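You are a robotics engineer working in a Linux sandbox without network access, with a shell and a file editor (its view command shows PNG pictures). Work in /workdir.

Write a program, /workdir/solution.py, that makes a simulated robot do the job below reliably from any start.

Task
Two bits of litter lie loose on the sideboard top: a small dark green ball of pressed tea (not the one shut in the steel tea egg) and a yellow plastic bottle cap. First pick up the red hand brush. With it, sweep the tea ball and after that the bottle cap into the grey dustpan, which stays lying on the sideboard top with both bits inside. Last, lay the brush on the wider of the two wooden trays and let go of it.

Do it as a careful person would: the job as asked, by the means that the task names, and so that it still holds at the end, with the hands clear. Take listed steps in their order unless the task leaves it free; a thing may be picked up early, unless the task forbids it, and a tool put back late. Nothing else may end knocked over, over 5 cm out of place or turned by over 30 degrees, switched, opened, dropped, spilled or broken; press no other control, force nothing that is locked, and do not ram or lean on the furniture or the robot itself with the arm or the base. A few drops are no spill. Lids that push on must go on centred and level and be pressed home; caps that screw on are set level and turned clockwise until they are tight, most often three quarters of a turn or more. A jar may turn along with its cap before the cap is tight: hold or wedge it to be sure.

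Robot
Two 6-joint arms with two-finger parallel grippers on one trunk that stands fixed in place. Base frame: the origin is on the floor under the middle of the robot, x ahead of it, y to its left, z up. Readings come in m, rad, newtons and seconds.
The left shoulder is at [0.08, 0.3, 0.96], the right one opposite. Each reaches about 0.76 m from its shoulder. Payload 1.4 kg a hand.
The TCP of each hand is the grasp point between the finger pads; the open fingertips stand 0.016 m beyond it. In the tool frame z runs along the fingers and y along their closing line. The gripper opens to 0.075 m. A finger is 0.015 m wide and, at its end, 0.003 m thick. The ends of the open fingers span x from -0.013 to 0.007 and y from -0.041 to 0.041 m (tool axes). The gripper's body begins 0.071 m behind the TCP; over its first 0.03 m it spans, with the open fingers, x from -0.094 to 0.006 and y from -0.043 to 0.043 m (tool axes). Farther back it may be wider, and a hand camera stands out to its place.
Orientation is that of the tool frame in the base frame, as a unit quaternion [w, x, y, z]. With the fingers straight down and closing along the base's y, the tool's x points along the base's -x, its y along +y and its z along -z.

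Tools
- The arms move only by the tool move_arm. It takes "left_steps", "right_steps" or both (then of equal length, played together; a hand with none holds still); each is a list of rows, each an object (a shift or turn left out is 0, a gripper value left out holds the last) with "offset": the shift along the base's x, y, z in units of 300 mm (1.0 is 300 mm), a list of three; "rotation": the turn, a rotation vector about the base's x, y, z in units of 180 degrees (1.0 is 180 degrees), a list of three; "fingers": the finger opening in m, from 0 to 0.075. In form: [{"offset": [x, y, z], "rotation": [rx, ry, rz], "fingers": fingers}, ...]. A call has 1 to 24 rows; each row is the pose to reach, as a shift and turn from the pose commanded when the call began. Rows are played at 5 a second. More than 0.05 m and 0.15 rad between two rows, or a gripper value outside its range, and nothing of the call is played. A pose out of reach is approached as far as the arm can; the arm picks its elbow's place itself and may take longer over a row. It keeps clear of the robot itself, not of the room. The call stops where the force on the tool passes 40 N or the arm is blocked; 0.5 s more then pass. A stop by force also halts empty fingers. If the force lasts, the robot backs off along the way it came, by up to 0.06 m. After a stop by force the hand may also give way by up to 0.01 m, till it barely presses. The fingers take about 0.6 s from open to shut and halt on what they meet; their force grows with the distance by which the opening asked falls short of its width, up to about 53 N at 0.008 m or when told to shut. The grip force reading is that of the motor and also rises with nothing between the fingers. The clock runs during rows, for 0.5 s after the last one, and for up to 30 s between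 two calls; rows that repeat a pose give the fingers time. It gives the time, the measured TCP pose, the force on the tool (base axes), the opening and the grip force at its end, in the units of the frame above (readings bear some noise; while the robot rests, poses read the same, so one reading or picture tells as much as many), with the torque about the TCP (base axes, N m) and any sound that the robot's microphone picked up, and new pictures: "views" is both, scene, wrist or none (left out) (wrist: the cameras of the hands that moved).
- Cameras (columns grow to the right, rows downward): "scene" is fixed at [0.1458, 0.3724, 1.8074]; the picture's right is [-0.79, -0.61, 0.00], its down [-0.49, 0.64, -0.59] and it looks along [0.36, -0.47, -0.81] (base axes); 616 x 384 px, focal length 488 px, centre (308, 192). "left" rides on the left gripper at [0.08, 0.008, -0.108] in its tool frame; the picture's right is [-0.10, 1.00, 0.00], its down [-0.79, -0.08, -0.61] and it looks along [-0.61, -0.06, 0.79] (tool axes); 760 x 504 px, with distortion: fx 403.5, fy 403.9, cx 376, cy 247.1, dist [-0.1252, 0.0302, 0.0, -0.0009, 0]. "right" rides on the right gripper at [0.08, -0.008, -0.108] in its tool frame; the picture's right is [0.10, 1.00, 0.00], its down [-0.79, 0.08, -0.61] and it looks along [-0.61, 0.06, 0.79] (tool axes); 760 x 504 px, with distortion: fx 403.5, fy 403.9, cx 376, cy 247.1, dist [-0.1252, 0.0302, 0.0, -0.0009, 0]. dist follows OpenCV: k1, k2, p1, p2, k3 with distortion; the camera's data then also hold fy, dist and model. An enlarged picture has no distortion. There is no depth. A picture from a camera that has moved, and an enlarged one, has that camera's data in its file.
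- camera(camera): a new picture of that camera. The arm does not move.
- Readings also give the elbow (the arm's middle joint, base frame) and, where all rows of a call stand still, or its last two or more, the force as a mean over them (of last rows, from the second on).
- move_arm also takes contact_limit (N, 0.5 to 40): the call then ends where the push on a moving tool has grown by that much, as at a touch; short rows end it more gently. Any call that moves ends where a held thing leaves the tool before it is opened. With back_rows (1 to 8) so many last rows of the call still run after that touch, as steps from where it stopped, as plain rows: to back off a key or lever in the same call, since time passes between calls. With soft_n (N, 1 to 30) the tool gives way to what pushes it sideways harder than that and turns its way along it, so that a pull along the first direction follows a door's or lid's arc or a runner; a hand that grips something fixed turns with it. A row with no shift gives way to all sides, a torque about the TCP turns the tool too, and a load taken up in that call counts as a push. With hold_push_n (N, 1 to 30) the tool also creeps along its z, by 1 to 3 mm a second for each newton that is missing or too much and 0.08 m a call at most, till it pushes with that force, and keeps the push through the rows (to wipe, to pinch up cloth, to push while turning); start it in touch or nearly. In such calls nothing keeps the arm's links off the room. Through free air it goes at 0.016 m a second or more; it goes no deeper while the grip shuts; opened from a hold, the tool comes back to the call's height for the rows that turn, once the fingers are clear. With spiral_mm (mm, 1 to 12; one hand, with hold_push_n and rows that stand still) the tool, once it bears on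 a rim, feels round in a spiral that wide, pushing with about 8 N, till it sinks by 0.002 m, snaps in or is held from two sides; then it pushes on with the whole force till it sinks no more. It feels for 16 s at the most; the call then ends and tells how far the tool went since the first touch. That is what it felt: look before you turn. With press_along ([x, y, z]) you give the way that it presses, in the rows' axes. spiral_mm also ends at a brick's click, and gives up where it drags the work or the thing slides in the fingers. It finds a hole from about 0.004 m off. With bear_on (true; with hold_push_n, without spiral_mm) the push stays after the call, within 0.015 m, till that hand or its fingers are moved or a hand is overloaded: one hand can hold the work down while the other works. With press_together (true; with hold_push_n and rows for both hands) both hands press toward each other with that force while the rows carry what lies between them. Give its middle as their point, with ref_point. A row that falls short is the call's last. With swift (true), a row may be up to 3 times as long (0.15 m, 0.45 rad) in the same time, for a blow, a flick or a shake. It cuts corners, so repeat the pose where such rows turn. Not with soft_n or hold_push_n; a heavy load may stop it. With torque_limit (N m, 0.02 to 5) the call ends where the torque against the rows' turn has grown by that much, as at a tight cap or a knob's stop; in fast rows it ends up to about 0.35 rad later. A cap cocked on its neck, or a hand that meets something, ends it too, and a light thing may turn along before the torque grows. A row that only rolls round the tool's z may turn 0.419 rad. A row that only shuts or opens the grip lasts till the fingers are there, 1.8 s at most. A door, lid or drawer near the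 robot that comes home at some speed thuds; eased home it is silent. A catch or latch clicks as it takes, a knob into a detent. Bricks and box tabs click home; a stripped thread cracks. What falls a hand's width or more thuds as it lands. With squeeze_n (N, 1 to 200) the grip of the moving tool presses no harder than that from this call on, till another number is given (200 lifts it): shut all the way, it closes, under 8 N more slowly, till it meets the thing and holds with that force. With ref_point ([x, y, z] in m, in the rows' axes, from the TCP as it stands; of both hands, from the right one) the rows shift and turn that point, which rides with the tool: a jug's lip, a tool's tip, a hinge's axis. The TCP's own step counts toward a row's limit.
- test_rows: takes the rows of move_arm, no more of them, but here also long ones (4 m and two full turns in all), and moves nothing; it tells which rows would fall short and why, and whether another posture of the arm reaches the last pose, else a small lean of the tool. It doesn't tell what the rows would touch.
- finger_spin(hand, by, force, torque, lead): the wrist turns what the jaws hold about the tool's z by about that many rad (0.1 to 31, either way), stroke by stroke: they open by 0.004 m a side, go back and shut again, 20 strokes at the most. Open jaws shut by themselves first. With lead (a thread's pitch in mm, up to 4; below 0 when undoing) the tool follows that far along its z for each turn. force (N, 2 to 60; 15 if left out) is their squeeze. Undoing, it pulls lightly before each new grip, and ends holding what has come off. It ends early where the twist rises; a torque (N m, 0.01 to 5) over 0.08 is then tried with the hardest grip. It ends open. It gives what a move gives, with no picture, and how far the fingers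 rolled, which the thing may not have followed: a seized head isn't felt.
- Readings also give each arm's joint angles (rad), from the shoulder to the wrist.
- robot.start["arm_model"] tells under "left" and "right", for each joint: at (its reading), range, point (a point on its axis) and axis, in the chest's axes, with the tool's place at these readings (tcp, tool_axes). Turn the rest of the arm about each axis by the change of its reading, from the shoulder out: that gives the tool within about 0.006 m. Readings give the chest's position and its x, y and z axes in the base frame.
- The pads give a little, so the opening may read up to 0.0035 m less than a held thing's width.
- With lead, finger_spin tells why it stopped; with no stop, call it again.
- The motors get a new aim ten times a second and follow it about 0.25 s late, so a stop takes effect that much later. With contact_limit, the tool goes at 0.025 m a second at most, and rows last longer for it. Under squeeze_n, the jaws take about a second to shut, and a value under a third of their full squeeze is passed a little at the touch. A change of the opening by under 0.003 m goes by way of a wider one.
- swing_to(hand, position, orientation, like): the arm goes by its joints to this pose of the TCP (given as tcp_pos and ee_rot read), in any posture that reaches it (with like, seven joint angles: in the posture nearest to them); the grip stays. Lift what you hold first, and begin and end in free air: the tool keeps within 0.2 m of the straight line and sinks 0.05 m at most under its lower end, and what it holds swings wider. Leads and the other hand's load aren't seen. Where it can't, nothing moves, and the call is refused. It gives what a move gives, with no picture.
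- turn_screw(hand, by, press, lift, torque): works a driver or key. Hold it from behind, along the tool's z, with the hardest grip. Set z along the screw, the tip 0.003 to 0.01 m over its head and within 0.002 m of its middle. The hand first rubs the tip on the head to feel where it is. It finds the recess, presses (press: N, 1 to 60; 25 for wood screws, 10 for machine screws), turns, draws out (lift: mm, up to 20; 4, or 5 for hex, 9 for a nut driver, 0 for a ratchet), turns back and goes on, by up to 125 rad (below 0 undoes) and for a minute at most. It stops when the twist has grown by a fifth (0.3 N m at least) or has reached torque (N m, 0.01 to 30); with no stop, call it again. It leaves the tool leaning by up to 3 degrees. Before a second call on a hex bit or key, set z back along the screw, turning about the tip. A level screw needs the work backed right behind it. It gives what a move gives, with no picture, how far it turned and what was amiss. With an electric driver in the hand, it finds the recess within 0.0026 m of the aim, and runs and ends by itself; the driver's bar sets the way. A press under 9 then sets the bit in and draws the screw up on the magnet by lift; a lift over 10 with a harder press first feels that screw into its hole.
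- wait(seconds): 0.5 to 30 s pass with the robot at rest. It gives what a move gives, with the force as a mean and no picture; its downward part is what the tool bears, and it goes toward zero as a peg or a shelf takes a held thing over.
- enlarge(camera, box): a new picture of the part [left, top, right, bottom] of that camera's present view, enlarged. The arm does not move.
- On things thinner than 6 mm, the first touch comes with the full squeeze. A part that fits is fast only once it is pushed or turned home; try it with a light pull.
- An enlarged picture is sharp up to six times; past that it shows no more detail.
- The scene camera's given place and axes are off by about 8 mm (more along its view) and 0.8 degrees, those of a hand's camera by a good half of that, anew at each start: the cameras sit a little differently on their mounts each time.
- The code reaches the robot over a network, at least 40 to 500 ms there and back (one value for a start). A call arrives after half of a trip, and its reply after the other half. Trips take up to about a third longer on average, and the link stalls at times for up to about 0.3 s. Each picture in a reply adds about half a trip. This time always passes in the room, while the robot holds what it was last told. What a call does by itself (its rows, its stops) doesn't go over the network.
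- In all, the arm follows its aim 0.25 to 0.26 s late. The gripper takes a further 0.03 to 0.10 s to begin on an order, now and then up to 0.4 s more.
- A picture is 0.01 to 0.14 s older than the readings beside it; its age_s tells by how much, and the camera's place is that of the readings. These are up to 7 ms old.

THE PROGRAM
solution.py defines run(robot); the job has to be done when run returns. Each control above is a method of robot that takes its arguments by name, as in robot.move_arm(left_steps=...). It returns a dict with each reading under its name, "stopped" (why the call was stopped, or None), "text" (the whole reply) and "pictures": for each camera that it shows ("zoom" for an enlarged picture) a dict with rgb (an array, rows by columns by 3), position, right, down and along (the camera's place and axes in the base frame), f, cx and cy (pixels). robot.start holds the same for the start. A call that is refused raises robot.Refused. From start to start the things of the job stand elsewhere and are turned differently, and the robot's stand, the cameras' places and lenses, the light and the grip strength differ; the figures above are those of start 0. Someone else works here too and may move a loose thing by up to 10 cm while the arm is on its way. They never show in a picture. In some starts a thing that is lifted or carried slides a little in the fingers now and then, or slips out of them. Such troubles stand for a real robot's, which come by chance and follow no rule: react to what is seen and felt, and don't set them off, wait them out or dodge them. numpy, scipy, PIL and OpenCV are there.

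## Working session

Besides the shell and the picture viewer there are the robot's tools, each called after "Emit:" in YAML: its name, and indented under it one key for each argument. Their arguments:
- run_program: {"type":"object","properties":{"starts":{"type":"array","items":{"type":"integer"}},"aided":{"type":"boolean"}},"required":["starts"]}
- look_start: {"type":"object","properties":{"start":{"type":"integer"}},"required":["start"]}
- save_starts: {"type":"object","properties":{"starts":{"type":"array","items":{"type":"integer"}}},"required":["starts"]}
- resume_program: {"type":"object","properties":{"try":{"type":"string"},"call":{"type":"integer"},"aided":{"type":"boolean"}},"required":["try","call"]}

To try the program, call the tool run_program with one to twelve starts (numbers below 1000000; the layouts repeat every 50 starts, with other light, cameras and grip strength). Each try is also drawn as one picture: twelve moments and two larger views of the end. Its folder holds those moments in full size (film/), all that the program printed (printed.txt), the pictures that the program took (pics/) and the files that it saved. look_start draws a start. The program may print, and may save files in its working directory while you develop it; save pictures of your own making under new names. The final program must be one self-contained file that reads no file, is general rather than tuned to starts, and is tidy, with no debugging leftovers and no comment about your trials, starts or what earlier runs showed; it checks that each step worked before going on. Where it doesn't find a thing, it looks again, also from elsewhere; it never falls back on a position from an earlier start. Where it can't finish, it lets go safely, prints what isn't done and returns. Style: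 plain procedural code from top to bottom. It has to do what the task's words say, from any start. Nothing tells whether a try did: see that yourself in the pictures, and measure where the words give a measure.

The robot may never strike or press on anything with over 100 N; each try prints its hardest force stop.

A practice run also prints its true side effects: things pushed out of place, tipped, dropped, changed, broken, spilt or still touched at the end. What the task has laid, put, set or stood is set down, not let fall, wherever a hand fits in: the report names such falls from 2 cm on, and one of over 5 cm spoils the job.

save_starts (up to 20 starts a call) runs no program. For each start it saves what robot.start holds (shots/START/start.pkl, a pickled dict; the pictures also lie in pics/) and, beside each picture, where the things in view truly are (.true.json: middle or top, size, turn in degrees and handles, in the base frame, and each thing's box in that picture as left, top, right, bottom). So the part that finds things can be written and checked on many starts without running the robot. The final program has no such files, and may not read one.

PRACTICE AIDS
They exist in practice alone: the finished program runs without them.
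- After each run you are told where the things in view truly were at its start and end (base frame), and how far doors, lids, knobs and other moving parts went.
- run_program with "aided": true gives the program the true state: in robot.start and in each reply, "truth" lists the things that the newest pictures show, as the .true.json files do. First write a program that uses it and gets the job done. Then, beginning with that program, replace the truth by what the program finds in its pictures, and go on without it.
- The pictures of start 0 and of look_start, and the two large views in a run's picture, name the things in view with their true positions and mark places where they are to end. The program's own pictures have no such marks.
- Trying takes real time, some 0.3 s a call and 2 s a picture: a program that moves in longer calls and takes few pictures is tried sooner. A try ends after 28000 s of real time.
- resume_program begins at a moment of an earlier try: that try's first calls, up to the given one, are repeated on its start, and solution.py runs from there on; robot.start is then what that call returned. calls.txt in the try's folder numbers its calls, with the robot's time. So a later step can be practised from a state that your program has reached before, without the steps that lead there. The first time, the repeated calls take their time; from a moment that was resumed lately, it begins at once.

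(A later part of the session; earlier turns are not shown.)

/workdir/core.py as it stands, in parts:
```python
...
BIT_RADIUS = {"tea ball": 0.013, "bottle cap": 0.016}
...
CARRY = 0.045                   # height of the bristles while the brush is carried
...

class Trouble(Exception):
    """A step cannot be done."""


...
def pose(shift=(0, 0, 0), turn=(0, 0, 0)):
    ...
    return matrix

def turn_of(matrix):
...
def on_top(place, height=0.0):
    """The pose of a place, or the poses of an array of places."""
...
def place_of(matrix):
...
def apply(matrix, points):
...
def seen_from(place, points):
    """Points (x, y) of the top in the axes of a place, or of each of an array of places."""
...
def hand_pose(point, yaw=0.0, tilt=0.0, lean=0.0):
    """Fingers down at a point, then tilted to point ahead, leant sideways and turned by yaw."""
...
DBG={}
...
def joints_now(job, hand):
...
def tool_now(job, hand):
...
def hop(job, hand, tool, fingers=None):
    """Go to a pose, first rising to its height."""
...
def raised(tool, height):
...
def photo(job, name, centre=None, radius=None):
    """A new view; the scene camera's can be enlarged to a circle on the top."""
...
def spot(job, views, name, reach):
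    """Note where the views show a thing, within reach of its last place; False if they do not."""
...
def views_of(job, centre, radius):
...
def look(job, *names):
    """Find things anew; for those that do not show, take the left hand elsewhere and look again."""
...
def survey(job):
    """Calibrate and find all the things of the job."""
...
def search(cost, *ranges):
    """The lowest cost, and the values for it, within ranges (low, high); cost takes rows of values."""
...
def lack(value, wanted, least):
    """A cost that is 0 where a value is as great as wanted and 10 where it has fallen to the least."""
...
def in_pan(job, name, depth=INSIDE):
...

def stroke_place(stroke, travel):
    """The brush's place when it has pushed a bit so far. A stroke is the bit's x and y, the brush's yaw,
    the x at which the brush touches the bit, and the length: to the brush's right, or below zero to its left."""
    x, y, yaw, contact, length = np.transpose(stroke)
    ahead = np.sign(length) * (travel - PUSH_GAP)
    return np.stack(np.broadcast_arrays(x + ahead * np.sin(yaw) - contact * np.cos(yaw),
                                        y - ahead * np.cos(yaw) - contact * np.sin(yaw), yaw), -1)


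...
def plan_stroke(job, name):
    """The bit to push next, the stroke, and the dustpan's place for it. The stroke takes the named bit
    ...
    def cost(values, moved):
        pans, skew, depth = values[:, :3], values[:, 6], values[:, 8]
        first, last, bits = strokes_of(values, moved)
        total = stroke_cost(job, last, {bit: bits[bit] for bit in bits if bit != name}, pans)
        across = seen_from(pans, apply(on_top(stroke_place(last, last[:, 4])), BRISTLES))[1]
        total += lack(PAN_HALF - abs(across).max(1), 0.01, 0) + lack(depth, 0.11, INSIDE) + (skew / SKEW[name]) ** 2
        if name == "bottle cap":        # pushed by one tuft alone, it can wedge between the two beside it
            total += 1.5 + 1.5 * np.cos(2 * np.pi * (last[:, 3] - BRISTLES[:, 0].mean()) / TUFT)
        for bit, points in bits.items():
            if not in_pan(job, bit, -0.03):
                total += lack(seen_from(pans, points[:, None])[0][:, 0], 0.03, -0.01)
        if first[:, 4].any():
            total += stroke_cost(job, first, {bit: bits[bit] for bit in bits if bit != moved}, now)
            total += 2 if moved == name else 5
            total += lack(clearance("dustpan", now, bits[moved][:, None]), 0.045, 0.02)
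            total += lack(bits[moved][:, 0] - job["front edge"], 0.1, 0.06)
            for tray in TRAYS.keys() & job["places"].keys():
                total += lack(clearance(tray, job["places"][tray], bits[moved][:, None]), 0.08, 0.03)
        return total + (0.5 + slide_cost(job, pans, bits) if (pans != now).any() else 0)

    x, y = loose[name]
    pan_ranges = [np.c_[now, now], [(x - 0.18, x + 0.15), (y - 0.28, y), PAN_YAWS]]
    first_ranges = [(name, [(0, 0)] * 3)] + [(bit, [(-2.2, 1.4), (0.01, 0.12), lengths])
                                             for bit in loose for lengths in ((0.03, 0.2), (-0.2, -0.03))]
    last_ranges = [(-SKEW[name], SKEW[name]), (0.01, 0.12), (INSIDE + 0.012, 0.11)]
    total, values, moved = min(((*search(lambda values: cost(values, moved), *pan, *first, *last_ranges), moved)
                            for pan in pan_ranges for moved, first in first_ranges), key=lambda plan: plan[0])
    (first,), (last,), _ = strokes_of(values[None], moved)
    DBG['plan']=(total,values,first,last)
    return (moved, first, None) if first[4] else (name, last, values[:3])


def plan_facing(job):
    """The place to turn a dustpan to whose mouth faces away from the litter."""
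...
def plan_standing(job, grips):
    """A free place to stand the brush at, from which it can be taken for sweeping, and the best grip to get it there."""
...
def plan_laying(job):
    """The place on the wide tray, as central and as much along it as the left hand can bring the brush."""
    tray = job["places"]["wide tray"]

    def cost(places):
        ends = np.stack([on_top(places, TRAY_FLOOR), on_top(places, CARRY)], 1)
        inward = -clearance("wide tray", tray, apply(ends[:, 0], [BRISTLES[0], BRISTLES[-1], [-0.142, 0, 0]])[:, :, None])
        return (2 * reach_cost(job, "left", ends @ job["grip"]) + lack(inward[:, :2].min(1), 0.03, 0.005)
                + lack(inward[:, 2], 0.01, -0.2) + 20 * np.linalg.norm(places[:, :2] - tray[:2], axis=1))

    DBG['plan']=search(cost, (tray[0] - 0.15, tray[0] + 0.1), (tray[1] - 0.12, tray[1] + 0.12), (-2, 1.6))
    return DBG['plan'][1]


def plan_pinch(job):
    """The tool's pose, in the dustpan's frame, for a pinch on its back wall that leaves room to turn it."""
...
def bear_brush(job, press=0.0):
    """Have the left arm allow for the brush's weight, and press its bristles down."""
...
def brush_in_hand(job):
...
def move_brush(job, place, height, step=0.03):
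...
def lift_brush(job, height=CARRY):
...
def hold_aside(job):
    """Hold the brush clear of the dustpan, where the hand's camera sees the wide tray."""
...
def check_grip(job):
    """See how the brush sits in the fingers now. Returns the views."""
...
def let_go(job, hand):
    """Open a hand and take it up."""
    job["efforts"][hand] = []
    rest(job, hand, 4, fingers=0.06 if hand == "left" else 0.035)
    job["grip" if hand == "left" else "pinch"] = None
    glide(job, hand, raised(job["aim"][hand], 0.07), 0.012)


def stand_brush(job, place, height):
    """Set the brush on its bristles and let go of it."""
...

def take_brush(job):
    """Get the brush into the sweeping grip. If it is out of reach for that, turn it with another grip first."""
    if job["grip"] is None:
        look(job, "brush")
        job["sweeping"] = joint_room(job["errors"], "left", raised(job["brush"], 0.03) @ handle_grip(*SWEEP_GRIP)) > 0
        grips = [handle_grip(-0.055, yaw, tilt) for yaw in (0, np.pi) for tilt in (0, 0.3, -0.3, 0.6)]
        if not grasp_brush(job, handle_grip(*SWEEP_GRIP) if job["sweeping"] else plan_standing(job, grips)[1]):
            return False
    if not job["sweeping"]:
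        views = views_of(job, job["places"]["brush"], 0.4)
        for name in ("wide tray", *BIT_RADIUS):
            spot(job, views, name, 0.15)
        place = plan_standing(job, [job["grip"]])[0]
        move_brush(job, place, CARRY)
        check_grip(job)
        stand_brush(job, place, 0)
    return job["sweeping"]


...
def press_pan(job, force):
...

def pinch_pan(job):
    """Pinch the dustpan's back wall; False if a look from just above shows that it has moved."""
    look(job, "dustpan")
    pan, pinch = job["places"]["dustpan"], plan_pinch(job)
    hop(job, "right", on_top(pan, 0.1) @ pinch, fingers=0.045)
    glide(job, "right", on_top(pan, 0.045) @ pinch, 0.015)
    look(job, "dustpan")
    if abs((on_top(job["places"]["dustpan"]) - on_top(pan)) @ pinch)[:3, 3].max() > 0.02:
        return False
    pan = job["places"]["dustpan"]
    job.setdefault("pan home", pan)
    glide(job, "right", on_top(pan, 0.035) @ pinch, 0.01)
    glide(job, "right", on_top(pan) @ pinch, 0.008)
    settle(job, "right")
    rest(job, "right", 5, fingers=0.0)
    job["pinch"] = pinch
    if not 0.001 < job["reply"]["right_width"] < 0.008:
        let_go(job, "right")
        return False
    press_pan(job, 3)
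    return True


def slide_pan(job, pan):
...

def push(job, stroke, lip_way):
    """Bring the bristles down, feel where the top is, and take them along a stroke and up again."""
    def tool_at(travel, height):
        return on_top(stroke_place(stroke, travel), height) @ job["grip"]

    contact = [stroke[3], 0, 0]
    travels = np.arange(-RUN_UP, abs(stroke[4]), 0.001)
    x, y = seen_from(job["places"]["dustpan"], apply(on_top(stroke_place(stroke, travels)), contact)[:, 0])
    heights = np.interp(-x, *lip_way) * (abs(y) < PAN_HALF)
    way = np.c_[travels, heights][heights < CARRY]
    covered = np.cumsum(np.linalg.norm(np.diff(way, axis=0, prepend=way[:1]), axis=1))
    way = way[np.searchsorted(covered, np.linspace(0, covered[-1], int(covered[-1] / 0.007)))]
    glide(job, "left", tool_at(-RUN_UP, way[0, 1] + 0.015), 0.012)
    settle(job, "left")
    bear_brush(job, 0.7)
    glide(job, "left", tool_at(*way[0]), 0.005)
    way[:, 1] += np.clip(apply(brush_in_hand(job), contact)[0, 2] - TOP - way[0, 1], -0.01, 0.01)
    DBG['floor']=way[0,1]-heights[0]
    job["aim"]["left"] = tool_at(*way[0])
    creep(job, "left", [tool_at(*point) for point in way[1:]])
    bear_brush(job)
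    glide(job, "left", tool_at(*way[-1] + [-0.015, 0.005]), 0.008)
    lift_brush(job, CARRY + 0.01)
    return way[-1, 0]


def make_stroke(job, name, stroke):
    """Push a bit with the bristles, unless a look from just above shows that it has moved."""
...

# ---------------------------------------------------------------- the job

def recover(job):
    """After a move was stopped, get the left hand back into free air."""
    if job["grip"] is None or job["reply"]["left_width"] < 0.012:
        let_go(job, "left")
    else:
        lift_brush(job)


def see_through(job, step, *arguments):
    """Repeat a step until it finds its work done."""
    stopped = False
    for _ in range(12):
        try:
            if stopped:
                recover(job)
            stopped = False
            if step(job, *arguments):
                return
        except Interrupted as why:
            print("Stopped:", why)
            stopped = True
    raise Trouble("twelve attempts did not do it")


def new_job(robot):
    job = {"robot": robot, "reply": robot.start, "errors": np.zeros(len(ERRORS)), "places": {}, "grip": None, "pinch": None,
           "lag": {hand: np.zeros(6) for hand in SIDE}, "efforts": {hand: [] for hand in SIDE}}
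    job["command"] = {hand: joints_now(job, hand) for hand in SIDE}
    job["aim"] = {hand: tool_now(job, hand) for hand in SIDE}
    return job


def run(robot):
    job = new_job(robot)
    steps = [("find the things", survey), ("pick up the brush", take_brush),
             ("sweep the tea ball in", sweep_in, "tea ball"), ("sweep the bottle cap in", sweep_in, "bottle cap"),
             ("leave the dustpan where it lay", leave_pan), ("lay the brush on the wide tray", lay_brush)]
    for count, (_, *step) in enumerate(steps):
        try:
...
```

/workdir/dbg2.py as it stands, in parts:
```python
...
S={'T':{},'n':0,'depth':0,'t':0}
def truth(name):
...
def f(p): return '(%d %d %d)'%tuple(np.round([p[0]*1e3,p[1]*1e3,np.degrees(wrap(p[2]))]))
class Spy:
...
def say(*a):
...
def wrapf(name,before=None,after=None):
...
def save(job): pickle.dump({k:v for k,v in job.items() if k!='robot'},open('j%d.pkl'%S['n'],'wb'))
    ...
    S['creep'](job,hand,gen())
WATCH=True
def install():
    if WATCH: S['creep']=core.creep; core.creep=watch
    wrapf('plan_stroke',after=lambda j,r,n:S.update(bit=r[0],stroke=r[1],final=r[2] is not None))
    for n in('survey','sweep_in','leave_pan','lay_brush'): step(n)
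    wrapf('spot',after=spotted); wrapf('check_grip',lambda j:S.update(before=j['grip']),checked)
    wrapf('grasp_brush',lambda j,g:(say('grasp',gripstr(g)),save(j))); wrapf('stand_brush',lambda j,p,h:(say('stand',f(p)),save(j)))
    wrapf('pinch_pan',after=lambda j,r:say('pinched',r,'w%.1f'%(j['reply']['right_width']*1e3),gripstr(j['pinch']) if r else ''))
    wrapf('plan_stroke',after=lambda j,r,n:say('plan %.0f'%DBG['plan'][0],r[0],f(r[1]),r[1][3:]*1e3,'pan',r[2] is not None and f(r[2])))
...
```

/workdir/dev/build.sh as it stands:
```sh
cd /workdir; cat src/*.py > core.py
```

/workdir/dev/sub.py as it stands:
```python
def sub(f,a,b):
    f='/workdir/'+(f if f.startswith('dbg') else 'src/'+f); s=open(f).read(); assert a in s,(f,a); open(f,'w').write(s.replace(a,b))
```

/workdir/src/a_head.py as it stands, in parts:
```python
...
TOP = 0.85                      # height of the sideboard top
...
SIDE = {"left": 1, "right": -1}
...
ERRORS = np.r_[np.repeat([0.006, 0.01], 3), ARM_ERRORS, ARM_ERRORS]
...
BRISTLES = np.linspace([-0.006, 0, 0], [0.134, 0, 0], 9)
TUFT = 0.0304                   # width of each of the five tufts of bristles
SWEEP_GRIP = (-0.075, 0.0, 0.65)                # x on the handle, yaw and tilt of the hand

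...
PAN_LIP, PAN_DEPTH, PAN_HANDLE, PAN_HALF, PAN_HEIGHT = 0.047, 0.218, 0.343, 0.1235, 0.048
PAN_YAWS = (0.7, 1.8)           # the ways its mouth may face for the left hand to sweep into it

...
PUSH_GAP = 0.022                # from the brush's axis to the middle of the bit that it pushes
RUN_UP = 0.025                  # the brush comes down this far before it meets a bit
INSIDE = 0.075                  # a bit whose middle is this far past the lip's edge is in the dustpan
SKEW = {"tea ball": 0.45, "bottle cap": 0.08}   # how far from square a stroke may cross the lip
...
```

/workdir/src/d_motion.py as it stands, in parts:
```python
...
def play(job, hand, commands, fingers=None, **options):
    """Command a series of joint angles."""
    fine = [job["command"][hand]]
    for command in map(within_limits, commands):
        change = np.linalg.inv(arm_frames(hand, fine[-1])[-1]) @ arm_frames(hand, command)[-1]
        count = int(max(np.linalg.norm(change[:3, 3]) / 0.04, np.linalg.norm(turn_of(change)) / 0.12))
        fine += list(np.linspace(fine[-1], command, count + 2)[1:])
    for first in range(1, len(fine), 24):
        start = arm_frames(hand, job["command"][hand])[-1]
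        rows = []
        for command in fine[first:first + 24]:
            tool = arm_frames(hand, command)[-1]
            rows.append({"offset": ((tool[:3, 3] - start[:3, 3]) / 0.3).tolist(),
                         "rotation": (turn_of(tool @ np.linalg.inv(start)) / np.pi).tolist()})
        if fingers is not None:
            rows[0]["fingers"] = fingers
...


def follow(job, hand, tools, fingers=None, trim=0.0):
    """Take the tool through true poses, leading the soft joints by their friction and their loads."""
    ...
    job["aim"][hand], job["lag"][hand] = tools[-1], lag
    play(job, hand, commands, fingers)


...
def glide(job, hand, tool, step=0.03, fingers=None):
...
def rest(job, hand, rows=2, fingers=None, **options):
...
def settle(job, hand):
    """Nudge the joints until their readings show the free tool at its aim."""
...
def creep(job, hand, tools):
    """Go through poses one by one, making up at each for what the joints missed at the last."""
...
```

```bash
cd /workdir; cat runs/030*/trace.txt
```

```text
 37 A t0 fl0 end 10^31 => 26 +23 t15 | 36,0/0:15^1 31,0/0:15^0 28,-1/0:15^1 23,-1/5:14^11 14,7/11:11^26 14,17/10:10^28 12,22/10:10^29 12,30/9:9^29 14,32/11:11^26 12,19/10:9^29 10,11/11:10^31 10,2/10:10^31
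 70 B t15 fl0 end -25^170 => -25 -30 t170 | 36,0/0:15^1 29,-1/0:13^11 25,-2/2:13^13 21,-1/4:12^20 4,-9/3:-25^170 7,-18/3:-25^170 9,-27/4:-25^170 9,-35/4:-25^170 9,-26/10:-25^170 8,-17/6:-25^170 6,-11/6:-25^170 6,-2/5:-25^170
108 A t180 fl0 end 9^148 => 3 +21 t175 | 36,0/0:15^180 32,0/0:15^180 28,-2/0:15^179 22,0/8:13^164 17,9/10:12^157 16,16/9:11^158 13,25/9:10^153 12,29/8:9^151 15,29/9:11^155 12,19/9:10^152 11,10/9:10^150 9,2/10:9^148
146 B t180 fl6 end 11^150 => 28 +0 t168 | 35,0/1:14^178 32,0/1:14^177 27,0/3:14^175 21,-2/3:14^172 20,-4/4:13^174 16,-19/6:13^167 14,-24/6:12^163 14,-30/7:11^160 11,-30/8:11^155 10,-18/8:11^151 10,-8/8:11^150 10,0/9:11^150
167 A t168 fl8 end 11^152 => 15 +21 t180 | 34,0/0 29,0/1 24,-1/1 20,-2/3 15,3/5 15,13/6 14,21/6 14,30/6 15,30/7 11,18/9 10,10/10 9,2/10
188 B t180 fl8 end 10^149 => 15 -7 t180 | 35,0/0 31,0/1 26,-3/1 21,-4/3 19,-5/2 12,-16/9 13,-21/8 12,-29/9 10,-30/8 11,-18/7 10,-8/7 10,-1/8
```

```bash
cd /workdir && python3 - <<'E'
import sys; sys.path.insert(0,'dev')
from sub import sub
sub('d_motion.py','''        count = int(max(np.linalg.norm(change[:3, 3]) / 0.04, np.linalg.norm(turn_of(change)) / 0.12))
''','''        count = int(max(np.linalg.norm(change[:3, 3]) / 0.04, np.linalg.norm(turn_of(change)) / 0.12) / (3.7 if "swift" in options else 1))
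''')
sub('d_motion.py','def follow(job, hand, tools, fingers=None, trim=0.0):','def follow(job, hand, tools, fingers=None, trim=0.0, **options):')
sub('d_motion.py','    play(job, hand, commands, fingers)\n','    play(job, hand, commands, fingers, **options)\n')
E
sh dev/build.sh
cat > exp3.py <<'E'
"""swift strokes on the cap, from the start"""
import dbg2; from dbg2 import *
def pop():
    import fcntl
    with open('/workdir/queue.txt','r+') as f:
        fcntl.flock(f,fcntl.LOCK_EX); L=f.read().strip().split('\n'); f.seek(0); f.truncate(); f.write('\n'.join(L[1:]+L[:1]))
    return eval('dict(%s)'%L[0])
def capnow(job):
    photo(job,'scene'); 
    x,y=seen_from(truth('dustpan'),truth('bottle cap')); return x[0],y[0],S['T']['lid']['tilt']
def trial(job,step=.1,depth=.085,press=.7,roll=0,z=0,dist=0):
    x,y,t=capnow(job); P=job['places']['dustpan']; contact=np.clip(.064-y,.03,.1)
    def at(b,h): return on_top(P,h)@pose([b,y,0],[0,0,-np.pi/2])@pose([-contact,0,0],[roll,0,0])@job['grip']
    glide(job,'left',at(x+.047,CARRY)); settle(job,'left'); check_grip(job); glide(job,'left',at(x+.047,.012),.012); settle(job,'left')
    bear_brush(job,press); glide(job,'left',at(x+.047,z),.005); creep(job,'left',[at(x+b,z) for b in(.04,.032,.024,.016)])
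    n=int(round((x+.016+depth)/step)); B=np.linspace(x+.016,-depth,n+1)
    t0=job['reply']['time']; follow(job,'left',[at(b,z+.003*(b<0)) for b in B[1:]],swift=True); dt=job['reply']['time']-t0
    e=seen_from(P,apply(brush_in_hand(job),[contact,0,0]))[0][0]
    bear_brush(job); glide(job,'left',at(-depth+.012,.012)); lift_brush(job,.055); glide(job,'left',at(.1,.055))
    c=capnow(job); say('v%.2f'%((B[0]-B[1])*5),'press',press,'roll',roll,'z',z,'dt%.1f'%dt,'from %d^%d'%(x*1e3,t),'brush %d'%(e*1e3),'=> %d %+d ^%d'%(c[0]*1e3,(c[1]-y)*1e3,c[2]))
    return c
def fetch(job,dist):
    hold_aside(job); move_brush(job,(.42,.25,.3),.06); P=job['places']['dustpan']; pinch=job['pinch']; press_pan(job,0); let_go(job,'right'); x,y,t=capnow(job)
    def g(x,y,z): return on_top(P)@hand_pose([x,y,z],-np.pi/2,.25)
    glide(job,'right',g(x,y,.09),fingers=.05); glide(job,'right',g(x,y,.04),.015); settle(job,'right'); glide(job,'right',g(x,y,.02),.01); rest(job,'right',4,fingers=.022)
    glide(job,'right',g(x,y,.07)); glide(job,'right',g(dist,0.02,.05)); glide(job,'right',g(dist,0.02,.016),.012); rest(job,'right',3,fingers=.05); glide(job,'right',g(dist,0.02,.09))
    glide(job,'right',on_top(P,.05)@pinch); glide(job,'right',on_top(P)@pinch,.012); settle(job,'right'); rest(job,'right',5,fingers=0.); job['pinch']=pinch; press_pan(job,3)
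def run(robot):
    job=new_job(Spy(robot)); survey(job); see_through(job,take_brush); see_through(job,pinch_pan); look(job,*BIT_RADIUS)
    job['places']['tea ball']=np.array([.9,.5,0])
    moved,stroke,pan=plan_stroke(job,'bottle cap')
    if pan is None: make_stroke(job,moved,stroke); look(job,'bottle cap'); moved,stroke,pan=plan_stroke(job,'bottle cap')
    Q=pop(); x=seen_from(pan,job['places']['bottle cap'])[0][0]; slide_pan(job,place_of(on_top(pan)@pose([x-Q['dist'],0,0])))
    for k in range(4):
        save(job); x,y,t=trial(job,**Q)
        if k==3 or abs(y)>.11 or x>.25 or 60<t<120: break
        Q=pop()
        if x<.06: fetch(job,Q['dist'])
E
cat > queue.txt <<'E'
step=.1,dist=.1
step=.13,dist=.16
step=.07,dist=.11
step=.1,dist=.1,press=0,z=.003
step=.1,dist=.1,roll=-.2
E
cat > solution.py <<'E'
import sys; sys.path.insert(0,'/workdir')
from exp3 import run
E
python3 -c "import exp3"; python3 dev/lay.py | head -40 | cut -c1-150
```

```text
 0 br  441   70  -91 | pan  542 -171   85 | tray  617  190 -108 | cap  520 -120 (   48   27 ) tea  607 -108 (   68  -58 )
 1 br  488  214  -90 | pan  524 -148   91 | tray  718  208   90 | cap  520  -70 (   78    2 ) tea  483   21 (  170   38 )
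 2 br  451  312 -104 | pan  590  -86   90 | tray  702  248 -180 | cap  520  -20 (   66   69 ) tea  542   61 (  147   47 )
 3 br  479   97  -58 | pan  604 -179   89 | tray  704  238  101 | cap  570  -70 (  108   36 ) tea  643  -78 (  102  -36 )
 4 br  410  305  -73 | pan  590  -86   90 | tray  705  292  -98 | cap  520  -20 (   66   69 ) tea  664   56 (  142  -74 )
 6 br  474  158   94 | pan  590 -136   90 | tray  741  221  -55 | cap  520  -70 (   66   69 ) tea  603   -7 (  129  -13 )
 7 br  473  187   67 | pan  606 -126   77 | tray  746  247 -170 | cap  570  -20 (   95   59 ) tea  694    0 (  143  -56 )
 8 br  388  140  -85 | pan  590  -86   90 | tray  593  307    8 | cap  520  -20 (   66   69 ) tea  662   -6 (   80  -72 )
 9 br  407  158  100 | pan  590 -136   90 | tray  744  197  -76 | cap  520  -70 (   66   69 ) tea  567  -81 (   55   23 )
10 br  456  161   75 | pan  544 -202   99 | tray  710  185 -101 | cap  570  -70 (  126  -46 ) tea  609 -132 (   59  -75 )
11 br  455  230  -85 | pan  495 -127   89 | tray  643  228   92 | cap  520  -70 (   57  -22 ) tea  637  -25 (  104 -139 )
12 br  428  287 -106 | pan  590 -136   90 | tray  685  217  -42 | cap  520  -70 (   66   69 ) tea  645  -49 (   87  -55 )
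13 br  462   81   89 | pan  590 -186   90 | tray  745  180   65 | cap  520 -120 (   66   69 ) tea  582  -47 (  139    8 )
14 br  454  205  124 | pan  665 -316   -3 | tray  700  290 -110 | cap  520  -70 ( -157  239 ) tea  637   -1 (  -44  314 )
15 br  396  181   81 | pan  590 -136   90 | tray  721  234  -45 | cap  520  -70 (   66   69 ) tea  468    2 (  138  121 )
16 br  482  144  -92 | pan  640 -186   90 | tray  768  216   -2 | cap  570 -120 (   66   70 ) tea  516  -38 (  148  124 )
17 br  459  141   79 | pan  599 -167   92 | tray  726  274   69 | cap  570  -70 (   98   25 ) tea  668   13 (  178  -75 )
18 br  407  219  -77 | pan  590  -86   90 | tray  705  277   23 | cap  520  -20 (   66   69 ) tea  461   12 (   98  128 )
19 br  488  299  -82 | pan  640 -136   90 | tray  739  283  -91 | cap  570  -70 (   66   70 ) tea  703   -3 (  133  -62 )
20 br  426  168  -78 | pan  486 -146   93 | tray  676  244  147 | cap  520  -70 (   74  -37 ) tea  468  -91 (   56   15 )
21 br  346  -16   96 | pan  540 -136   90 | tray  612  203 -152 | cap  470  -70 (   66   70 ) tea  617  -75 (   61  -76 )
22 br  410  255  -92 | pan  606 -272    0 | tray  625  283   88 | cap  470  -70 ( -136  202 ) tea  408  -54 ( -198  218 )
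23 br  490  287  -93 | pan  590 -136   90 | tray  672  252  106 | cap  520  -70 (   66   69 ) tea  558   29 (  165   31 )
24 br  411  240  -85 | pan  590 -136   90 | tray  663  196 -132 | cap  520  -70 (   66   69 ) tea  583  -71 (   65    7 )
25 br  401  193   77 | pan  590  -86   90 | tray  681  257    2 | cap  520  -20 (   66   69 ) tea  555   54 (  140   34 )
26 br  504  307  -87 | pan  690 -136   90 | tray  777  272  102 | cap  620  -70 (   66   69 ) tea  645   -1 (  135   44 )
27 br  405  157   97 | pan  540 -136   90 | tray  645  134    3 | cap  470  -70 (   66   70 ) tea  418  -13 (  123  122 )
28 br  423   92   80 | pan  504 -192   90 | tray  722  237  123 | cap  520  -70 (  122  -16 ) tea  613  -25 (  167 -108 )
29 br  451  306  -80 | pan  672 -245    3 | tray  700  340 -138 | cap  520  -20 ( -140  232 ) tea  640  -23 (  -20  223 )
30 br  462  205   75 | pan  483 -154   91 | tray  649  194   90 | cap  520  -70 (   83  -38 ) tea  494    1 (  155  -13 )
31 br  424   21   78 | pan  590 -136   90 | tray  670  254   52 | cap  520  -70 (   66   69 ) tea  650  -25 (  111  -60 )
32 br  471  246  -77 | pan  505 -170   91 | tray  710  208  -21 | cap  570  -70 (   99  -66 ) tea  636   -2 (  166 -133 )
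33 br  492  211  -83 | pan  640  -86   90 | tray  716  183 -172 | cap  570  -20 (   66   70 ) tea  674    5 (   91  -34 )
34 br  450  262 -126 | pan  590 -136   90 | tray  727  196 -125 | cap  520  -70 (   66   69 ) tea  519    2 (  138   70 )
35 br  449  191  -89 | pan  564 -236   95 | tray  739  237 -129 | cap  570 -120 (  115  -16 ) tea  584  -11 (  222  -39 )
```

Emit:
run_program:
  starts: [4,8,11,12]
  aided: true

```text
start 4: the program ran to its end; ended at 359 s after 246 calls; force stops 0; side effects: dustpan was pushed out of place; dustpan is still touched; hand brush is still touched; picture: runs/031_start4/film.png
truly, at the start (base frame, m): hand brush middle [0.41, 0.305, 0.889], turned -73.0 degrees; pressed tea nugget middle [0.664, 0.056, 0.859], turned -97.0 degrees; dustpan middle [0.59, -0.258, 0.882], turned 90.0 degrees; lid middle [0.52, -0.02, 0.856], turned -90.0 degrees; wide wooden tray middle [0.705, 0.292, 0.859], turned -98.0 degrees; middle left sideboard drawer middle [0.537, -0.289, 0.715], slid to 0.0 (shut 0.0, open 0.32); narrow wooden tray middle [0.802, -0.107, 0.859], turned -105.0 degrees
truly, at the end (base frame, m): hand brush middle [0.484, -0.015, 0.928], turned -5.0 degrees; pressed tea nugget middle [0.664, 0.056, 0.859], turned -97.0 degrees; dustpan middle [0.54, -0.302, 0.882], turned 86.0 degrees; lid middle [0.512, -0.249, 0.86], turned -78.0 degrees; wide wooden tray middle [0.705, 0.292, 0.859], turned -98.0 degrees; narrow wooden tray middle [0.802, -0.107, 0.859], turned -105.0 degrees; torn wrapper scrap middle [0.809, -0.045, 0.86], its own corners [[0.812, -0.057, 0.858], [0.793, -0.049, 0.858], [0.805, -0.042, 0.861], [0.822, -0.032, 0.858]], 100% lying open; glass middle [0.898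, -0.324, 0.893], turned -90.0 degrees; empty tea wrapper middle [0.829, -0.081, 0.862], its own corners [[0.799, -0.069, 0.858], [0.806, -0.12, 0.862], [0.875, -0.102, 0.87], [0.859, -0.038, 0.861]], 100% lying open
truly, parts that move: middle left sideboard drawer slides from 0 (shut) to 320 (open) mm: 0 at the start, 0 to 0 on the way, 0 at the end; far left sideboard drawer slides from 0 (shut) to 320 (open) mm: 0 at the start, 0 to 0 on the way, 0 at the end

start 8: the program ran to its end; ended at 332 s after 251 calls; force stops 0; side effects: dustpan was pushed out of place; dustpan is still touched; hand brush is still touched; picture: runs/031_start8/film.png
truly, at the start (base frame, m): hand brush middle [0.388, 0.14, 0.889], turned -85.0 degrees; pressed tea nugget middle [0.662, -0.006, 0.859], turned 129.0 degrees; dustpan middle [0.59, -0.258, 0.882], turned 90.0 degrees; lid middle [0.52, -0.02, 0.856], turned -90.0 degrees; wide wooden tray middle [0.593, 0.307, 0.859], turned 8.0 degrees; middle left sideboard drawer middle [0.537, -0.289, 0.715], slid to 0.0 (shut 0.0, open 0.32); far left sideboard drawer middle [0.537, 0.194, 0.715], slid to 0.0 (shut 0.0, open 0.32); narrow wooden tray middle [0.802, -0.107, 0.859], turned -105.0 degrees
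truly, at the end (base frame, m): hand brush middle [0.486, -0.077, 0.935], turned -2.0 degrees; pressed tea nugget middle [0.662, -0.006, 0.859], turned 129.0 degrees; dustpan middle [0.54, -0.356, 0.882], turned 88.0 degrees; lid middle [0.545, -0.269, 0.861], turned 143.0 degrees; wide wooden tray middle [0.593, 0.307, 0.859], turned 8.0 degrees; narrow wooden tray middle [0.802, -0.107, 0.859], turned -105.0 degrees; torn wrapper scrap middle [0.809, -0.045, 0.86], its own corners [[0.812, -0.057, 0.858], [0.793, -0.049, 0.858], [0.805, -0.042, 0.861], [0.822, -0.032, 0.858]], 100% lying open; glass middle [0.898, -0.324, 0.893], turned -90.0 degrees; sugar bowl middle [0.695, -0.765, 0.882], turned -90.0 degrees; sugar bowl lid middle [0.695, -0.765, 0.926], turned -90.0 degrees; empty tea wrapper middle [0.829, -0.081, 0.862], its own corners [[0.799, -0.069, 0.858], [0.806, -0.12, 0.862], [0.875, -0.102, 0.87], [0.859, -0.038, 0.861]], 100% lying open; glass middle [0.888, -0.563, 0.893], turned -80.0 degrees
truly, parts that move: middle left sideboard drawer slides from 0 (shut) to 320 (open) mm: 0 at the start, 0 to 0 on the way, 0 at the end; far left sideboard drawer slides from 0 (shut) to 320 (open) mm: 0 at the start, 0 to 0 on the way, 0 at the end; middle right sideboard drawer slides from 0 (shut) to 320 (open) mm: 0 at the start, 0 to 0 on the way, 0 at the end

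start 11: the program ran to its end; ended at 327 s after 243 calls; force stops 0; side effects: dustpan is still touched; hand brush is still touched; picture: runs/031_start11/film.png
truly, at the start (base frame, m): hand brush middle [0.455, 0.23, 0.889], turned -85.0 degrees; pressed tea nugget middle [0.637, -0.025, 0.859], turned 62.0 degrees; dustpan middle [0.493, -0.299, 0.882], turned 89.0 degrees; lid middle [0.52, -0.07, 0.856], turned -90.0 degrees; wide wooden tray middle [0.643, 0.228, 0.859], turned 92.0 degrees; middle left sideboard drawer middle [0.537, -0.339, 0.715], slid to 0.0 (shut 0.0, open 0.32); far left sideboard drawer middle [0.537, 0.144, 0.715], slid to 0.0 (shut 0.0, open 0.32)
truly, at the end (base frame, m): hand brush middle [0.478, -0.058, 0.933], turned -12.0 degrees; pressed tea nugget middle [0.642, -0.026, 0.859], turned 65.0 degrees; dustpan middle [0.489, -0.342, 0.882], turned 78.0 degrees; lid middle [0.49, -0.276, 0.86], turned 30.0 degrees; wide wooden tray middle [0.643, 0.228, 0.859], turned 92.0 degrees; middle left sideboard drawer middle [0.537, -0.339, 0.715], slid to 0.0 (shut 0.0, open 0.32); torn wrapper scrap middle [0.809, -0.095, 0.86], its own corners [[0.812, -0.107, 0.858], [0.793, -0.099, 0.858], [0.805, -0.092, 0.861], [0.822, -0.082, 0.858]], 100% lying open; narrow wooden tray middle [0.802, -0.157, 0.859], turned -105.0 degrees; empty tea wrapper middle [0.829, -0.131, 0.862], its own corners [[0.799, -0.119, 0.858], [0.806, -0.17, 0.862], [0.875, -0.152, 0.87], [0.859, -0.088, 0.861]], 100% lying open
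truly, parts that move: middle left sideboard drawer slides from 0 (shut) to 320 (open) mm: 0 at the start, 0 to 0 on the way, 0 at the end; far left sideboard drawer slides from 0 (shut) to 320 (open) mm: 0 at the start, 0 to 0 on the way, 0 at the end

start 12: the program ran to its end; ended at 360 s after 272 calls; force stops 0; side effects: dustpan was pushed out of place; dustpan is still touched; hand brush is still touched; picture: runs/031_start12/film.png
truly, at the start (base frame, m): hand brush middle [0.428, 0.287, 0.889], turned -106.0 degrees; pressed tea nugget middle [0.645, -0.049, 0.859], turned 18.0 degrees; dustpan middle [0.59, -0.308, 0.882], turned 90.0 degrees; lid middle [0.52, -0.07, 0.856], turned -90.0 degrees; wide wooden tray middle [0.685, 0.217, 0.859], turned -42.0 degrees; middle left sideboard drawer middle [0.537, -0.339, 0.715], slid to 0.0 (shut 0.0, open 0.32); narrow wooden tray middle [0.802, -0.157, 0.859], turned -105.0 degrees
truly, at the end (base frame, m): hand brush middle [0.489, -0.058, 0.935], turned -10.0 degrees; pressed tea nugget middle [0.646, -0.049, 0.859], turned 17.0 degrees; dustpan middle [0.508, -0.342, 0.882], turned 79.0 degrees; lid middle [0.483, -0.236, 0.861], turned 15.0 degrees; wide wooden tray middle [0.685, 0.217, 0.859], turned -42.0 degrees; torn wrapper scrap middle [0.809, -0.095, 0.86], its own corners [[0.812, -0.107, 0.858], [0.793, -0.099, 0.858], [0.805, -0.092, 0.861], [0.822, -0.082, 0.858]], 100% lying open; narrow wooden tray middle [0.802, -0.157, 0.859], turned -105.0 degrees; empty tea wrapper middle [0.829, -0.131, 0.862], its own corners [[0.799, -0.119, 0.858], [0.806, -0.17, 0.862], [0.875, -0.152, 0.87], [0.859, -0.088, 0.861]], 100% lying open
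truly, parts that move: middle left sideboard drawer slides from 0 (shut) to 320 (open) mm: 0 at the start, 0 to 0 on the way, 0 at the end; far left sideboard drawer slides from 0 (shut) to 320 (open) mm: 0 at the start, 0 to 0 on the way, 0 at the end
```

```bash
cd /workdir; tail -n 12 runs/031*/trace.txt | cut -c1-200
```

```text
==> runs/031_start11/trace.txt <==
110 v0.50 press 0.7 roll 0 z 0 dt1.0 from 99^0 brush -62 => -96 +23 ^0
157 v0.51 press 0.7 roll 0 z 0 dt1.2 from 102^0 brush -57 => -88 +5 ^0
200 v0.52 press 0.7 roll -0.2 z 0 dt1.2 from 105^0 brush -88 => -115 -35 ^180
243 v0.51 press 0 roll 0 z 0.003 dt1.5 from 104^180 brush -75 => -106 -7 ^180

==> runs/031_start12/trace.txt <==
138 v0.49 press 0 roll 0 z 0.003 dt1.2 from 96^0 brush -49 => -75 +1 ^0
182 v0.34 press 0.7 roll 0 z 0 dt1.3 from 102^0 brush -44 => -62 +2 ^0
228 v0.57 press 0.7 roll 0 z 0 dt1.2 from 126^0 brush -61 => -90 +14 ^0
272 v0.49 press 0.7 roll 0 z 0 dt1.0 from 96^0 brush -45 => -72 +12 ^0

==> runs/031_start4/trace.txt <==
111 v0.34 press 0.7 roll 0 z 0 dt1.3 from 105^0 brush -22 => -54 +8 ^7
158 v0.57 press 0.7 roll 0 z 0 dt1.3 from 127^0 brush -46 => -87 +6 ^0
202 v0.49 press 0.7 roll 0 z 0 dt1.2 from 94^0 brush -52 => -90 -4 ^0
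246 v0.48 press 0.7 roll -0.2 z 0 dt1.2 from 92^0 brush -90 => -120 -8 ^0

==> runs/031_start8/trace.txt <==
115 v0.66 press 0.7 roll 0 z 0 dt1.1 from 162^0 brush -1 => -21 +45 ^10
162 v0.50 press 0.7 roll -0.2 z 0 dt1.1 from 97^0 brush -42 => -67 +9 ^0
205 v0.51 press 0 roll 0 z 0.003 dt1.1 from 102^0 brush 0 => -27 +14 ^10
251 v0.35 press 0.7 roll 0 z 0 dt1.3 from 109^0 brush 8 => -84 -16 ^180
```

```bash
cd /workdir && python3 - <<'E'
import sys,re; sys.path.insert(0,'dev')
from sub import sub
s=open('src/a_head.py').read()
a=s.index('INSIDE = 0.075'); b=s.index('\n\nclass Trouble')
s=s[:a]+'''INSIDE = 0.075                  # bits are swept at least this far past the lip's edge
SKEW = {"tea ball": 0.45, "bottle cap": 0.2}    # how far from square a stroke may cross the lip
FLICK = 0.1                     # the cap's rim catches on the lip unless it gathers speed over this distance
'''+s[b:]
s=s.replace('TUFT = 0.0304                   # width of each of the five tufts of bristles\n','')
s=s.replace('PAN_YAWS =','PAN_FLOOR = ([-0.01, 0.045, 0.09], [0, 0.006, 0.004])          # depths into it, and heights there\nPAN_YAWS =')
open('src/a_head.py','w').write(s)

sub('f_plan.py','''        if name == "bottle cap":        # pushed by one tuft alone, it can wedge between the two beside it
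            total += 1.5 + 1.5 * np.cos(2 * np.pi * (last[:, 3] - BRISTLES[:, 0].mean()) / TUFT)
''','''        if needs_flick(job, name):
            total += lack(last[:, 4] - depth, FLICK, 0.8 * FLICK) + lack(-abs(last[:, 3] - BRISTLES[:, 0].mean()), 0, -0.045)
''')
sub('f_plan.py','''def stroke_place(''','''def needs_flick(job, name):
    return name == "bottle cap" and not in_pan(job, name, -0.003)


def stroke_place(''')
sub('f_plan.py','''    DBG['plan']=search(cost, (tray[0] - 0.15, tray[0] + 0.1), (tray[1] - 0.12, tray[1] + 0.12), (-2, 1.6))
    return DBG['plan'][1]''','''    return search(cost, (tray[0] - 0.15, tray[0] + 0.1), (tray[1] - 0.12, tray[1] + 0.12), (-2, 1.6))[1]''')
sub('f_plan.py','''moved)
                            for pan in''','''moved)
                                for pan in''')

s=open('src/h_pan.py').read()
a=s.index('def push')
s=s[:a]+'''def push(job, stroke, flick):
    """Bring the bristles down till they bear on the top, take them along a stroke and lift them off."""
    def tool_at(travel, height):
        place = stroke_place(stroke, travel)
        (x,), (y,) = seen_from(job["places"]["dustpan"], apply(on_top(place), contact))
        return on_top(place, height + np.interp(-x, *PAN_FLOOR) * (abs(y) < PAN_HALF)) @ job["grip"]

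    def creep_on(start, end):
        job["aim"]["left"] = tool_at(start, floor)
        creep(job, "left", [tool_at(travel, floor) for travel in np.linspace(start, end, 2 + int(abs(end - start) / 0.009))[1:]])

    contact, length, travel = [stroke[3], 0, 0], abs(stroke[4]), -RUN_UP
    glide(job, "left", tool_at(travel, 0.015), 0.012)
    settle(job, "left")
    bear_brush(job, 0.7)
    glide(job, "left", tool_at(travel, 0), 0.005)
    floor = np.clip(apply(brush_in_hand(job) - job["aim"]["left"] @ np.linalg.inv(job["grip"]), contact)[0, 2], -0.01, 0.008)
    DBG['floor']=floor
    if flick:
        start = max(seen_from(job["places"]["dustpan"], stroke)[0][0] - FLICK, 0) + 0.006
        creep_on(travel, start)
        follow(job, "left", [tool_at((start + length) / 2, floor), tool_at(length, floor)], swift=True)
        travel = min(PUSH_GAP - seen_from(stroke[:3], apply(brush_in_hand(job), contact))[1][0], length)
        DBG['flick']=(start,travel,length)
    creep_on(travel, length)
    bear_brush(job)
    glide(job, "left", tool_at(length - 0.015, floor + 0.005), 0.008)
    lift_brush(job, CARRY + 0.01)


def make_stroke(job, name, stroke, flick):
    """Push a bit and draw the brush back from it, unless a look from just above shows that the bit has moved."""
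    move_brush(job, stroke_place(stroke, -RUN_UP), CARRY)
    settle(job, "left")
    spot(job, check_grip(job), name, 0.15)
    if np.linalg.norm(job["places"][name][:2] - stroke[:2]) < 0.015 and job["sweeping"]:
        push(job, stroke, flick)
        job["places"][name] = place_of(on_top(stroke[:3]) @ pose([0, -stroke[4], 0]))
        move_brush(job, stroke_place(stroke, max(abs(stroke[4]) - 0.13, 0)), CARRY + 0.01)


def sweep_in(job, name):
    """Make the next move toward getting a bit into the dustpan; True once it is seen there."""
    if not take_brush(job) or (job["pinch"] is None and not pinch_pan(job)):
        return False
    look(job, *BIT_RADIUS)
    if in_pan(job, name):
        return True
    if not PAN_YAWS[0] - 0.1 < job["places"]["dustpan"][2] < PAN_YAWS[1] + 0.1:
        hold_aside(job)
        slide_pan(job, plan_facing(job))
    moved, stroke, pan = plan_stroke(job, name)
    if pan is not None and (pan != job["places"]["dustpan"]).any():
        slide_pan(job, pan)
    make_stroke(job, moved, stroke, pan is not None and needs_flick(job, name))
    return False
'''
open('src/h_pan.py','w').write(s)
sub('h_pan.py','''def pinch_pan(job):
    """Pinch the dustpan's back wall; False if a look from just above shows that it has moved."""
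    look(job, "dustpan")
    pan, pinch = job["places"]["dustpan"], plan_pinch(job)
    hop(job, "right", on_top(pan, 0.1) @ pinch, fingers=0.045)
    glide(job, "right", on_top(pan, 0.045) @ pinch, 0.015)
    look(job, "dustpan")
    if abs((on_top(job["places"]["dustpan"]) - on_top(pan)) @ pinch)[:3, 3].max() > 0.02:
        return False
    pan = job["places"]["dustpan"]
    job.setdefault("pan home", pan)
''','''def pinch_pan(job):
    """Pinch the dustpan's back wall; False if looks on the way show that it has moved."""
    def has_moved():
        before = on_top(job["places"]["dustpan"])
        look(job, "dustpan")
        return abs(apply(on_top(job["places"]["dustpan"]) - before, [pinch[:3, 3], [0, 0, 0]])).max() > 0.02

    look(job, "dustpan")
    pan, pinch = job["places"]["dustpan"], plan_pinch(job)
    hop(job, "right", on_top(pan, 0.1) @ pinch, fingers=0.045)
    glide(job, "right", on_top(pan, 0.045) @ pinch, 0.015)
    if has_moved():
        return False
    pan = job["places"]["dustpan"]
''')
sub('h_pan.py','''    job["pinch"] = pinch
    if not 0.001 < job["reply"]["right_width"] < 0.008:
        let_go(job, "right")
        return False
''','''    if not 0.001 < job["reply"]["right_width"] < 0.008 or has_moved():
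        let_go(job, "right")
        return False
    job["pinch"] = pinch
    job.setdefault("pan home", pan)
''')
sub('g_brush.py','''    glide(job, hand, raised(job["aim"][hand], 0.07), 0.012)''','''    glide(job, hand, raised(job["aim"][hand], max(TOP + 0.135 - job["aim"][hand][2, 3], 0)), 0.012)''')
sub('g_brush.py','''def take_brush(job):''','''def stand_aside(job):
    """Stand the brush on a free part of the top."""
    views = views_of(job, job["places"]["brush"], 0.4)
    for name in ("wide tray", *BIT_RADIUS):
        spot(job, views, name, 0.15)
    place = plan_standing(job, [job["grip"]])[0]
    move_brush(job, place, CARRY)
    check_grip(job)
    stand_brush(job, place, 0)


def take_brush(job):''')
sub('g_brush.py','''        views = views_of(job, job["places"]["brush"], 0.4)
        for name in ("wide tray", *BIT_RADIUS):
            spot(job, views, name, 0.15)
        place = plan_standing(job, [job["grip"]])[0]
        move_brush(job, place, CARRY)
        check_grip(job)
        stand_brush(job, place, 0)
    return''','''        stand_aside(job)
    return''')
open('src/i_run.py','w').write('''

# ---------------------------------------------------------------- the job

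def recover(job):
    """After a move was stopped, get both hands back into free air."""
    if job["grip"] is None or job["reply"]["left_width"] < 0.012:
        let_go(job, "left")
    else:
        lift_brush(job)
    let_go(job, "right")


def see_through(job, step, *arguments):
    """Repeat a step until it finds its work done."""
    stopped = False
    for _ in range(12):
        try:
            if stopped:
                recover(job)
            stopped = False
            if step(job, *arguments):
                return
        except Interrupted as why:
            print("Stopped:", why)
            stopped = True
    raise Trouble("twelve attempts did not do it")


def attempt(job, work, step, *arguments):
    """See a step through, and keep account of the work that is done."""
    try:
        see_through(job, step, *arguments)
        job["done"].add(work)
    except (Trouble, job["robot"].Refused) as why:
        print(f"Could not {work}: {why}.")
        job["done"].discard(work)
    return work in job["done"]


def check_litter(job):
    """Strike from the work done any bit that is no longer in the dustpan."""
    look(job, "dustpan", *BIT_RADIUS)
    job["done"] -= {"sweep in the " + name for name in BIT_RADIUS if not in_pan(job, name, PAN_LIP + 0.01)}
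    return True


def free_hands(job):
    recover(job)
    if job["grip"] is not None:
        stand_aside(job)
    return True


def new_job(robot):
    job = {"robot": robot, "reply": robot.start, "errors": np.zeros(len(ERRORS)), "places": {}, "done": set(),
           "grip": None, "pinch": None, "sweeping": False,
           "lag": {hand: np.zeros(6) for hand in SIDE}, "efforts": {hand: [] for hand in SIDE}}
    job["command"] = {hand: joints_now(job, hand) for hand in SIDE}
    job["aim"] = {hand: tool_now(job, hand) for hand in SIDE}
    return job


def run(robot):
    job = new_job(robot)
    sweeps = [("sweep in the " + name, sweep_in, name) for name in BIT_RADIUS]
    tidying = [("leave the dustpan where it lay", leave_pan), ("lay the brush on the wide tray", lay_brush)]
    if attempt(job, "find the things", survey) and attempt(job, "pick up the brush", take_brush):
        for _ in range(2):
            swept = all(attempt(job, *sweep) for sweep in sweeps)
            for step in tidying:
                attempt(job, *step)
            if not swept or not attempt(job, "see the litter in the dustpan", check_litter):
                break
            if all(work in job["done"] for work, *_ in sweeps):
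                break
    undone = [work for work, *_ in sweeps + tidying if work not in job["done"]]
    if undone:
        attempt(job, "let go of everything", free_hands)
    print("Not done: " + "; ".join(undone) + "." if undone else "Done.")
''')
sub('dbg2.py','WATCH=True','WATCH=False')
sub('dbg2.py','''    wrapf('spot',after=spotted)''','''    wrapf('push',after=lambda j,r,s,fl:say('pushed floor %d'%(DBG['floor']*1e3),'flick %s'%(np.array(DBG['flick'])*1e3) if fl else ''))
    wrapf('spot',after=spotted)''')
E
cat > dev/build.sh <<'E'
cd /workdir; cat src/*.py > core.py; cat src/*.py | grep -v DBG > final.py
E
sh dev/build.sh; python3 -c "import final,dbg2"; cat dev/p1.py
```

```text
import sys,time; sys.path.insert(0,'/workdir/dev')
from lay import *
np.set_printoptions(suppress=True,precision=0,linewidth=200)
S=520
def px(p): p=np.atleast_2d(p); return np.c_[(0.42-p[:,1])*S*.62,(0.9-p[:,0])*S*.62].astype(np.int32)
def pan(im,P,c): cv2.polylines(im,[px(apply(on_top(P),[[0,PAN_HALF,0],[-PAN_DEPTH,PAN_HALF,0],[-PAN_DEPTH,0,0],[-PAN_HANDLE,0,0],[-PAN_DEPTH,0,0],[-PAN_DEPTH,-PAN_HALF,0],[0,-PAN_HALF,0]]))],True,c)
def base(n,L,e):
    im=np.full((195,325,3),255,np.uint8); cv2.putText(im,str(n),(295,20),0,.6,(0,0,0),1)
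    for t in TRAYS: cv2.polylines(im,[px(apply(on_top(L[t]),tray_outline(t)))],True,(0,100,160))
    cv2.polylines(im,[px([[e,.42],[e,-.6]])],False,(0,0,0)); pan(im,L['dustpan'],(150,150,150))
    for b,c in(('tea ball',(0,140,0)),('bottle cap',(0,170,255))): cv2.circle(im,tuple(map(int,px(L[b])[0])),5,c,-1)
    return im
def sheet(ims,f):
    while len(ims)%4: ims.append(ims[0]*0)
    cv2.imwrite(f,np.vstack([np.hstack(ims[i:i+4]) for i in range(0,len(ims),4)]))
if __name__=='__main__':
  ims=[]; only=list(map(int,sys.argv[1:]))
  for n,L,e in layouts():
    if only and n not in only: continue
    im=base(n,L,e); t=time.time()
    job={'errors':np.zeros(42),'places':dict(L),'front edge':e,'pan home':L['dustpan'],'grip':handle_grip(*SWEEP_GRIP),'pinch':wall_grip(0.06,0.4) if L['dustpan'][2]>1 else wall_grip(-0.06,0.2)}
    out='%2d'%n
    for name,c in(('tea ball',(0,140,0)),('bottle cap',(0,170,255))):
      for k in range(5):
        mv,st,P=plan_stroke(job,name); tot,v,a,b=DBG['plan']
        out+=' | %.0f %s s%d'%(tot,mv[0],st[3]*1e3)
        A,B=[apply(on_top(stroke_place(st,tr)),BRISTLES[[0,-1]]) for tr in(-RUN_UP,abs(st[4]))]
        cv2.polylines(im,[px(np.r_[A,B[::-1]])],True,(200,0,200) if P is None else (200,0,0) if name[0]=='t' else (0,0,220))
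        job['places'][mv]=np.r_[st[0]+st[4]*np.sin(st[2]),st[1]-st[4]*np.cos(st[2]),0]
        cv2.polylines(im,[px([st[:2],job['places'][mv][:2]])],False,(0,0,0))
        if P is not None:
            sh=np.linalg.norm(apply(on_top(P)-on_top(L['dustpan']),[-.1715,0,0]))
            out+=' pan %d,%d d%d'%(sh*1e3,np.degrees(P[2]),v[8]*1e3); pan(im,P,c); job['places']['dustpan']=P; break
        out+=' L%d'%(st[4]*1e3)
    print(out,'%.0fs'%(time.time()-t)); ims.append(im)
  sheet(ims,'/workdir/dev/a.png')Traceback (most recent call last):
  File "<stdin>", line 4, in <module>
ValueError: substring not found
```

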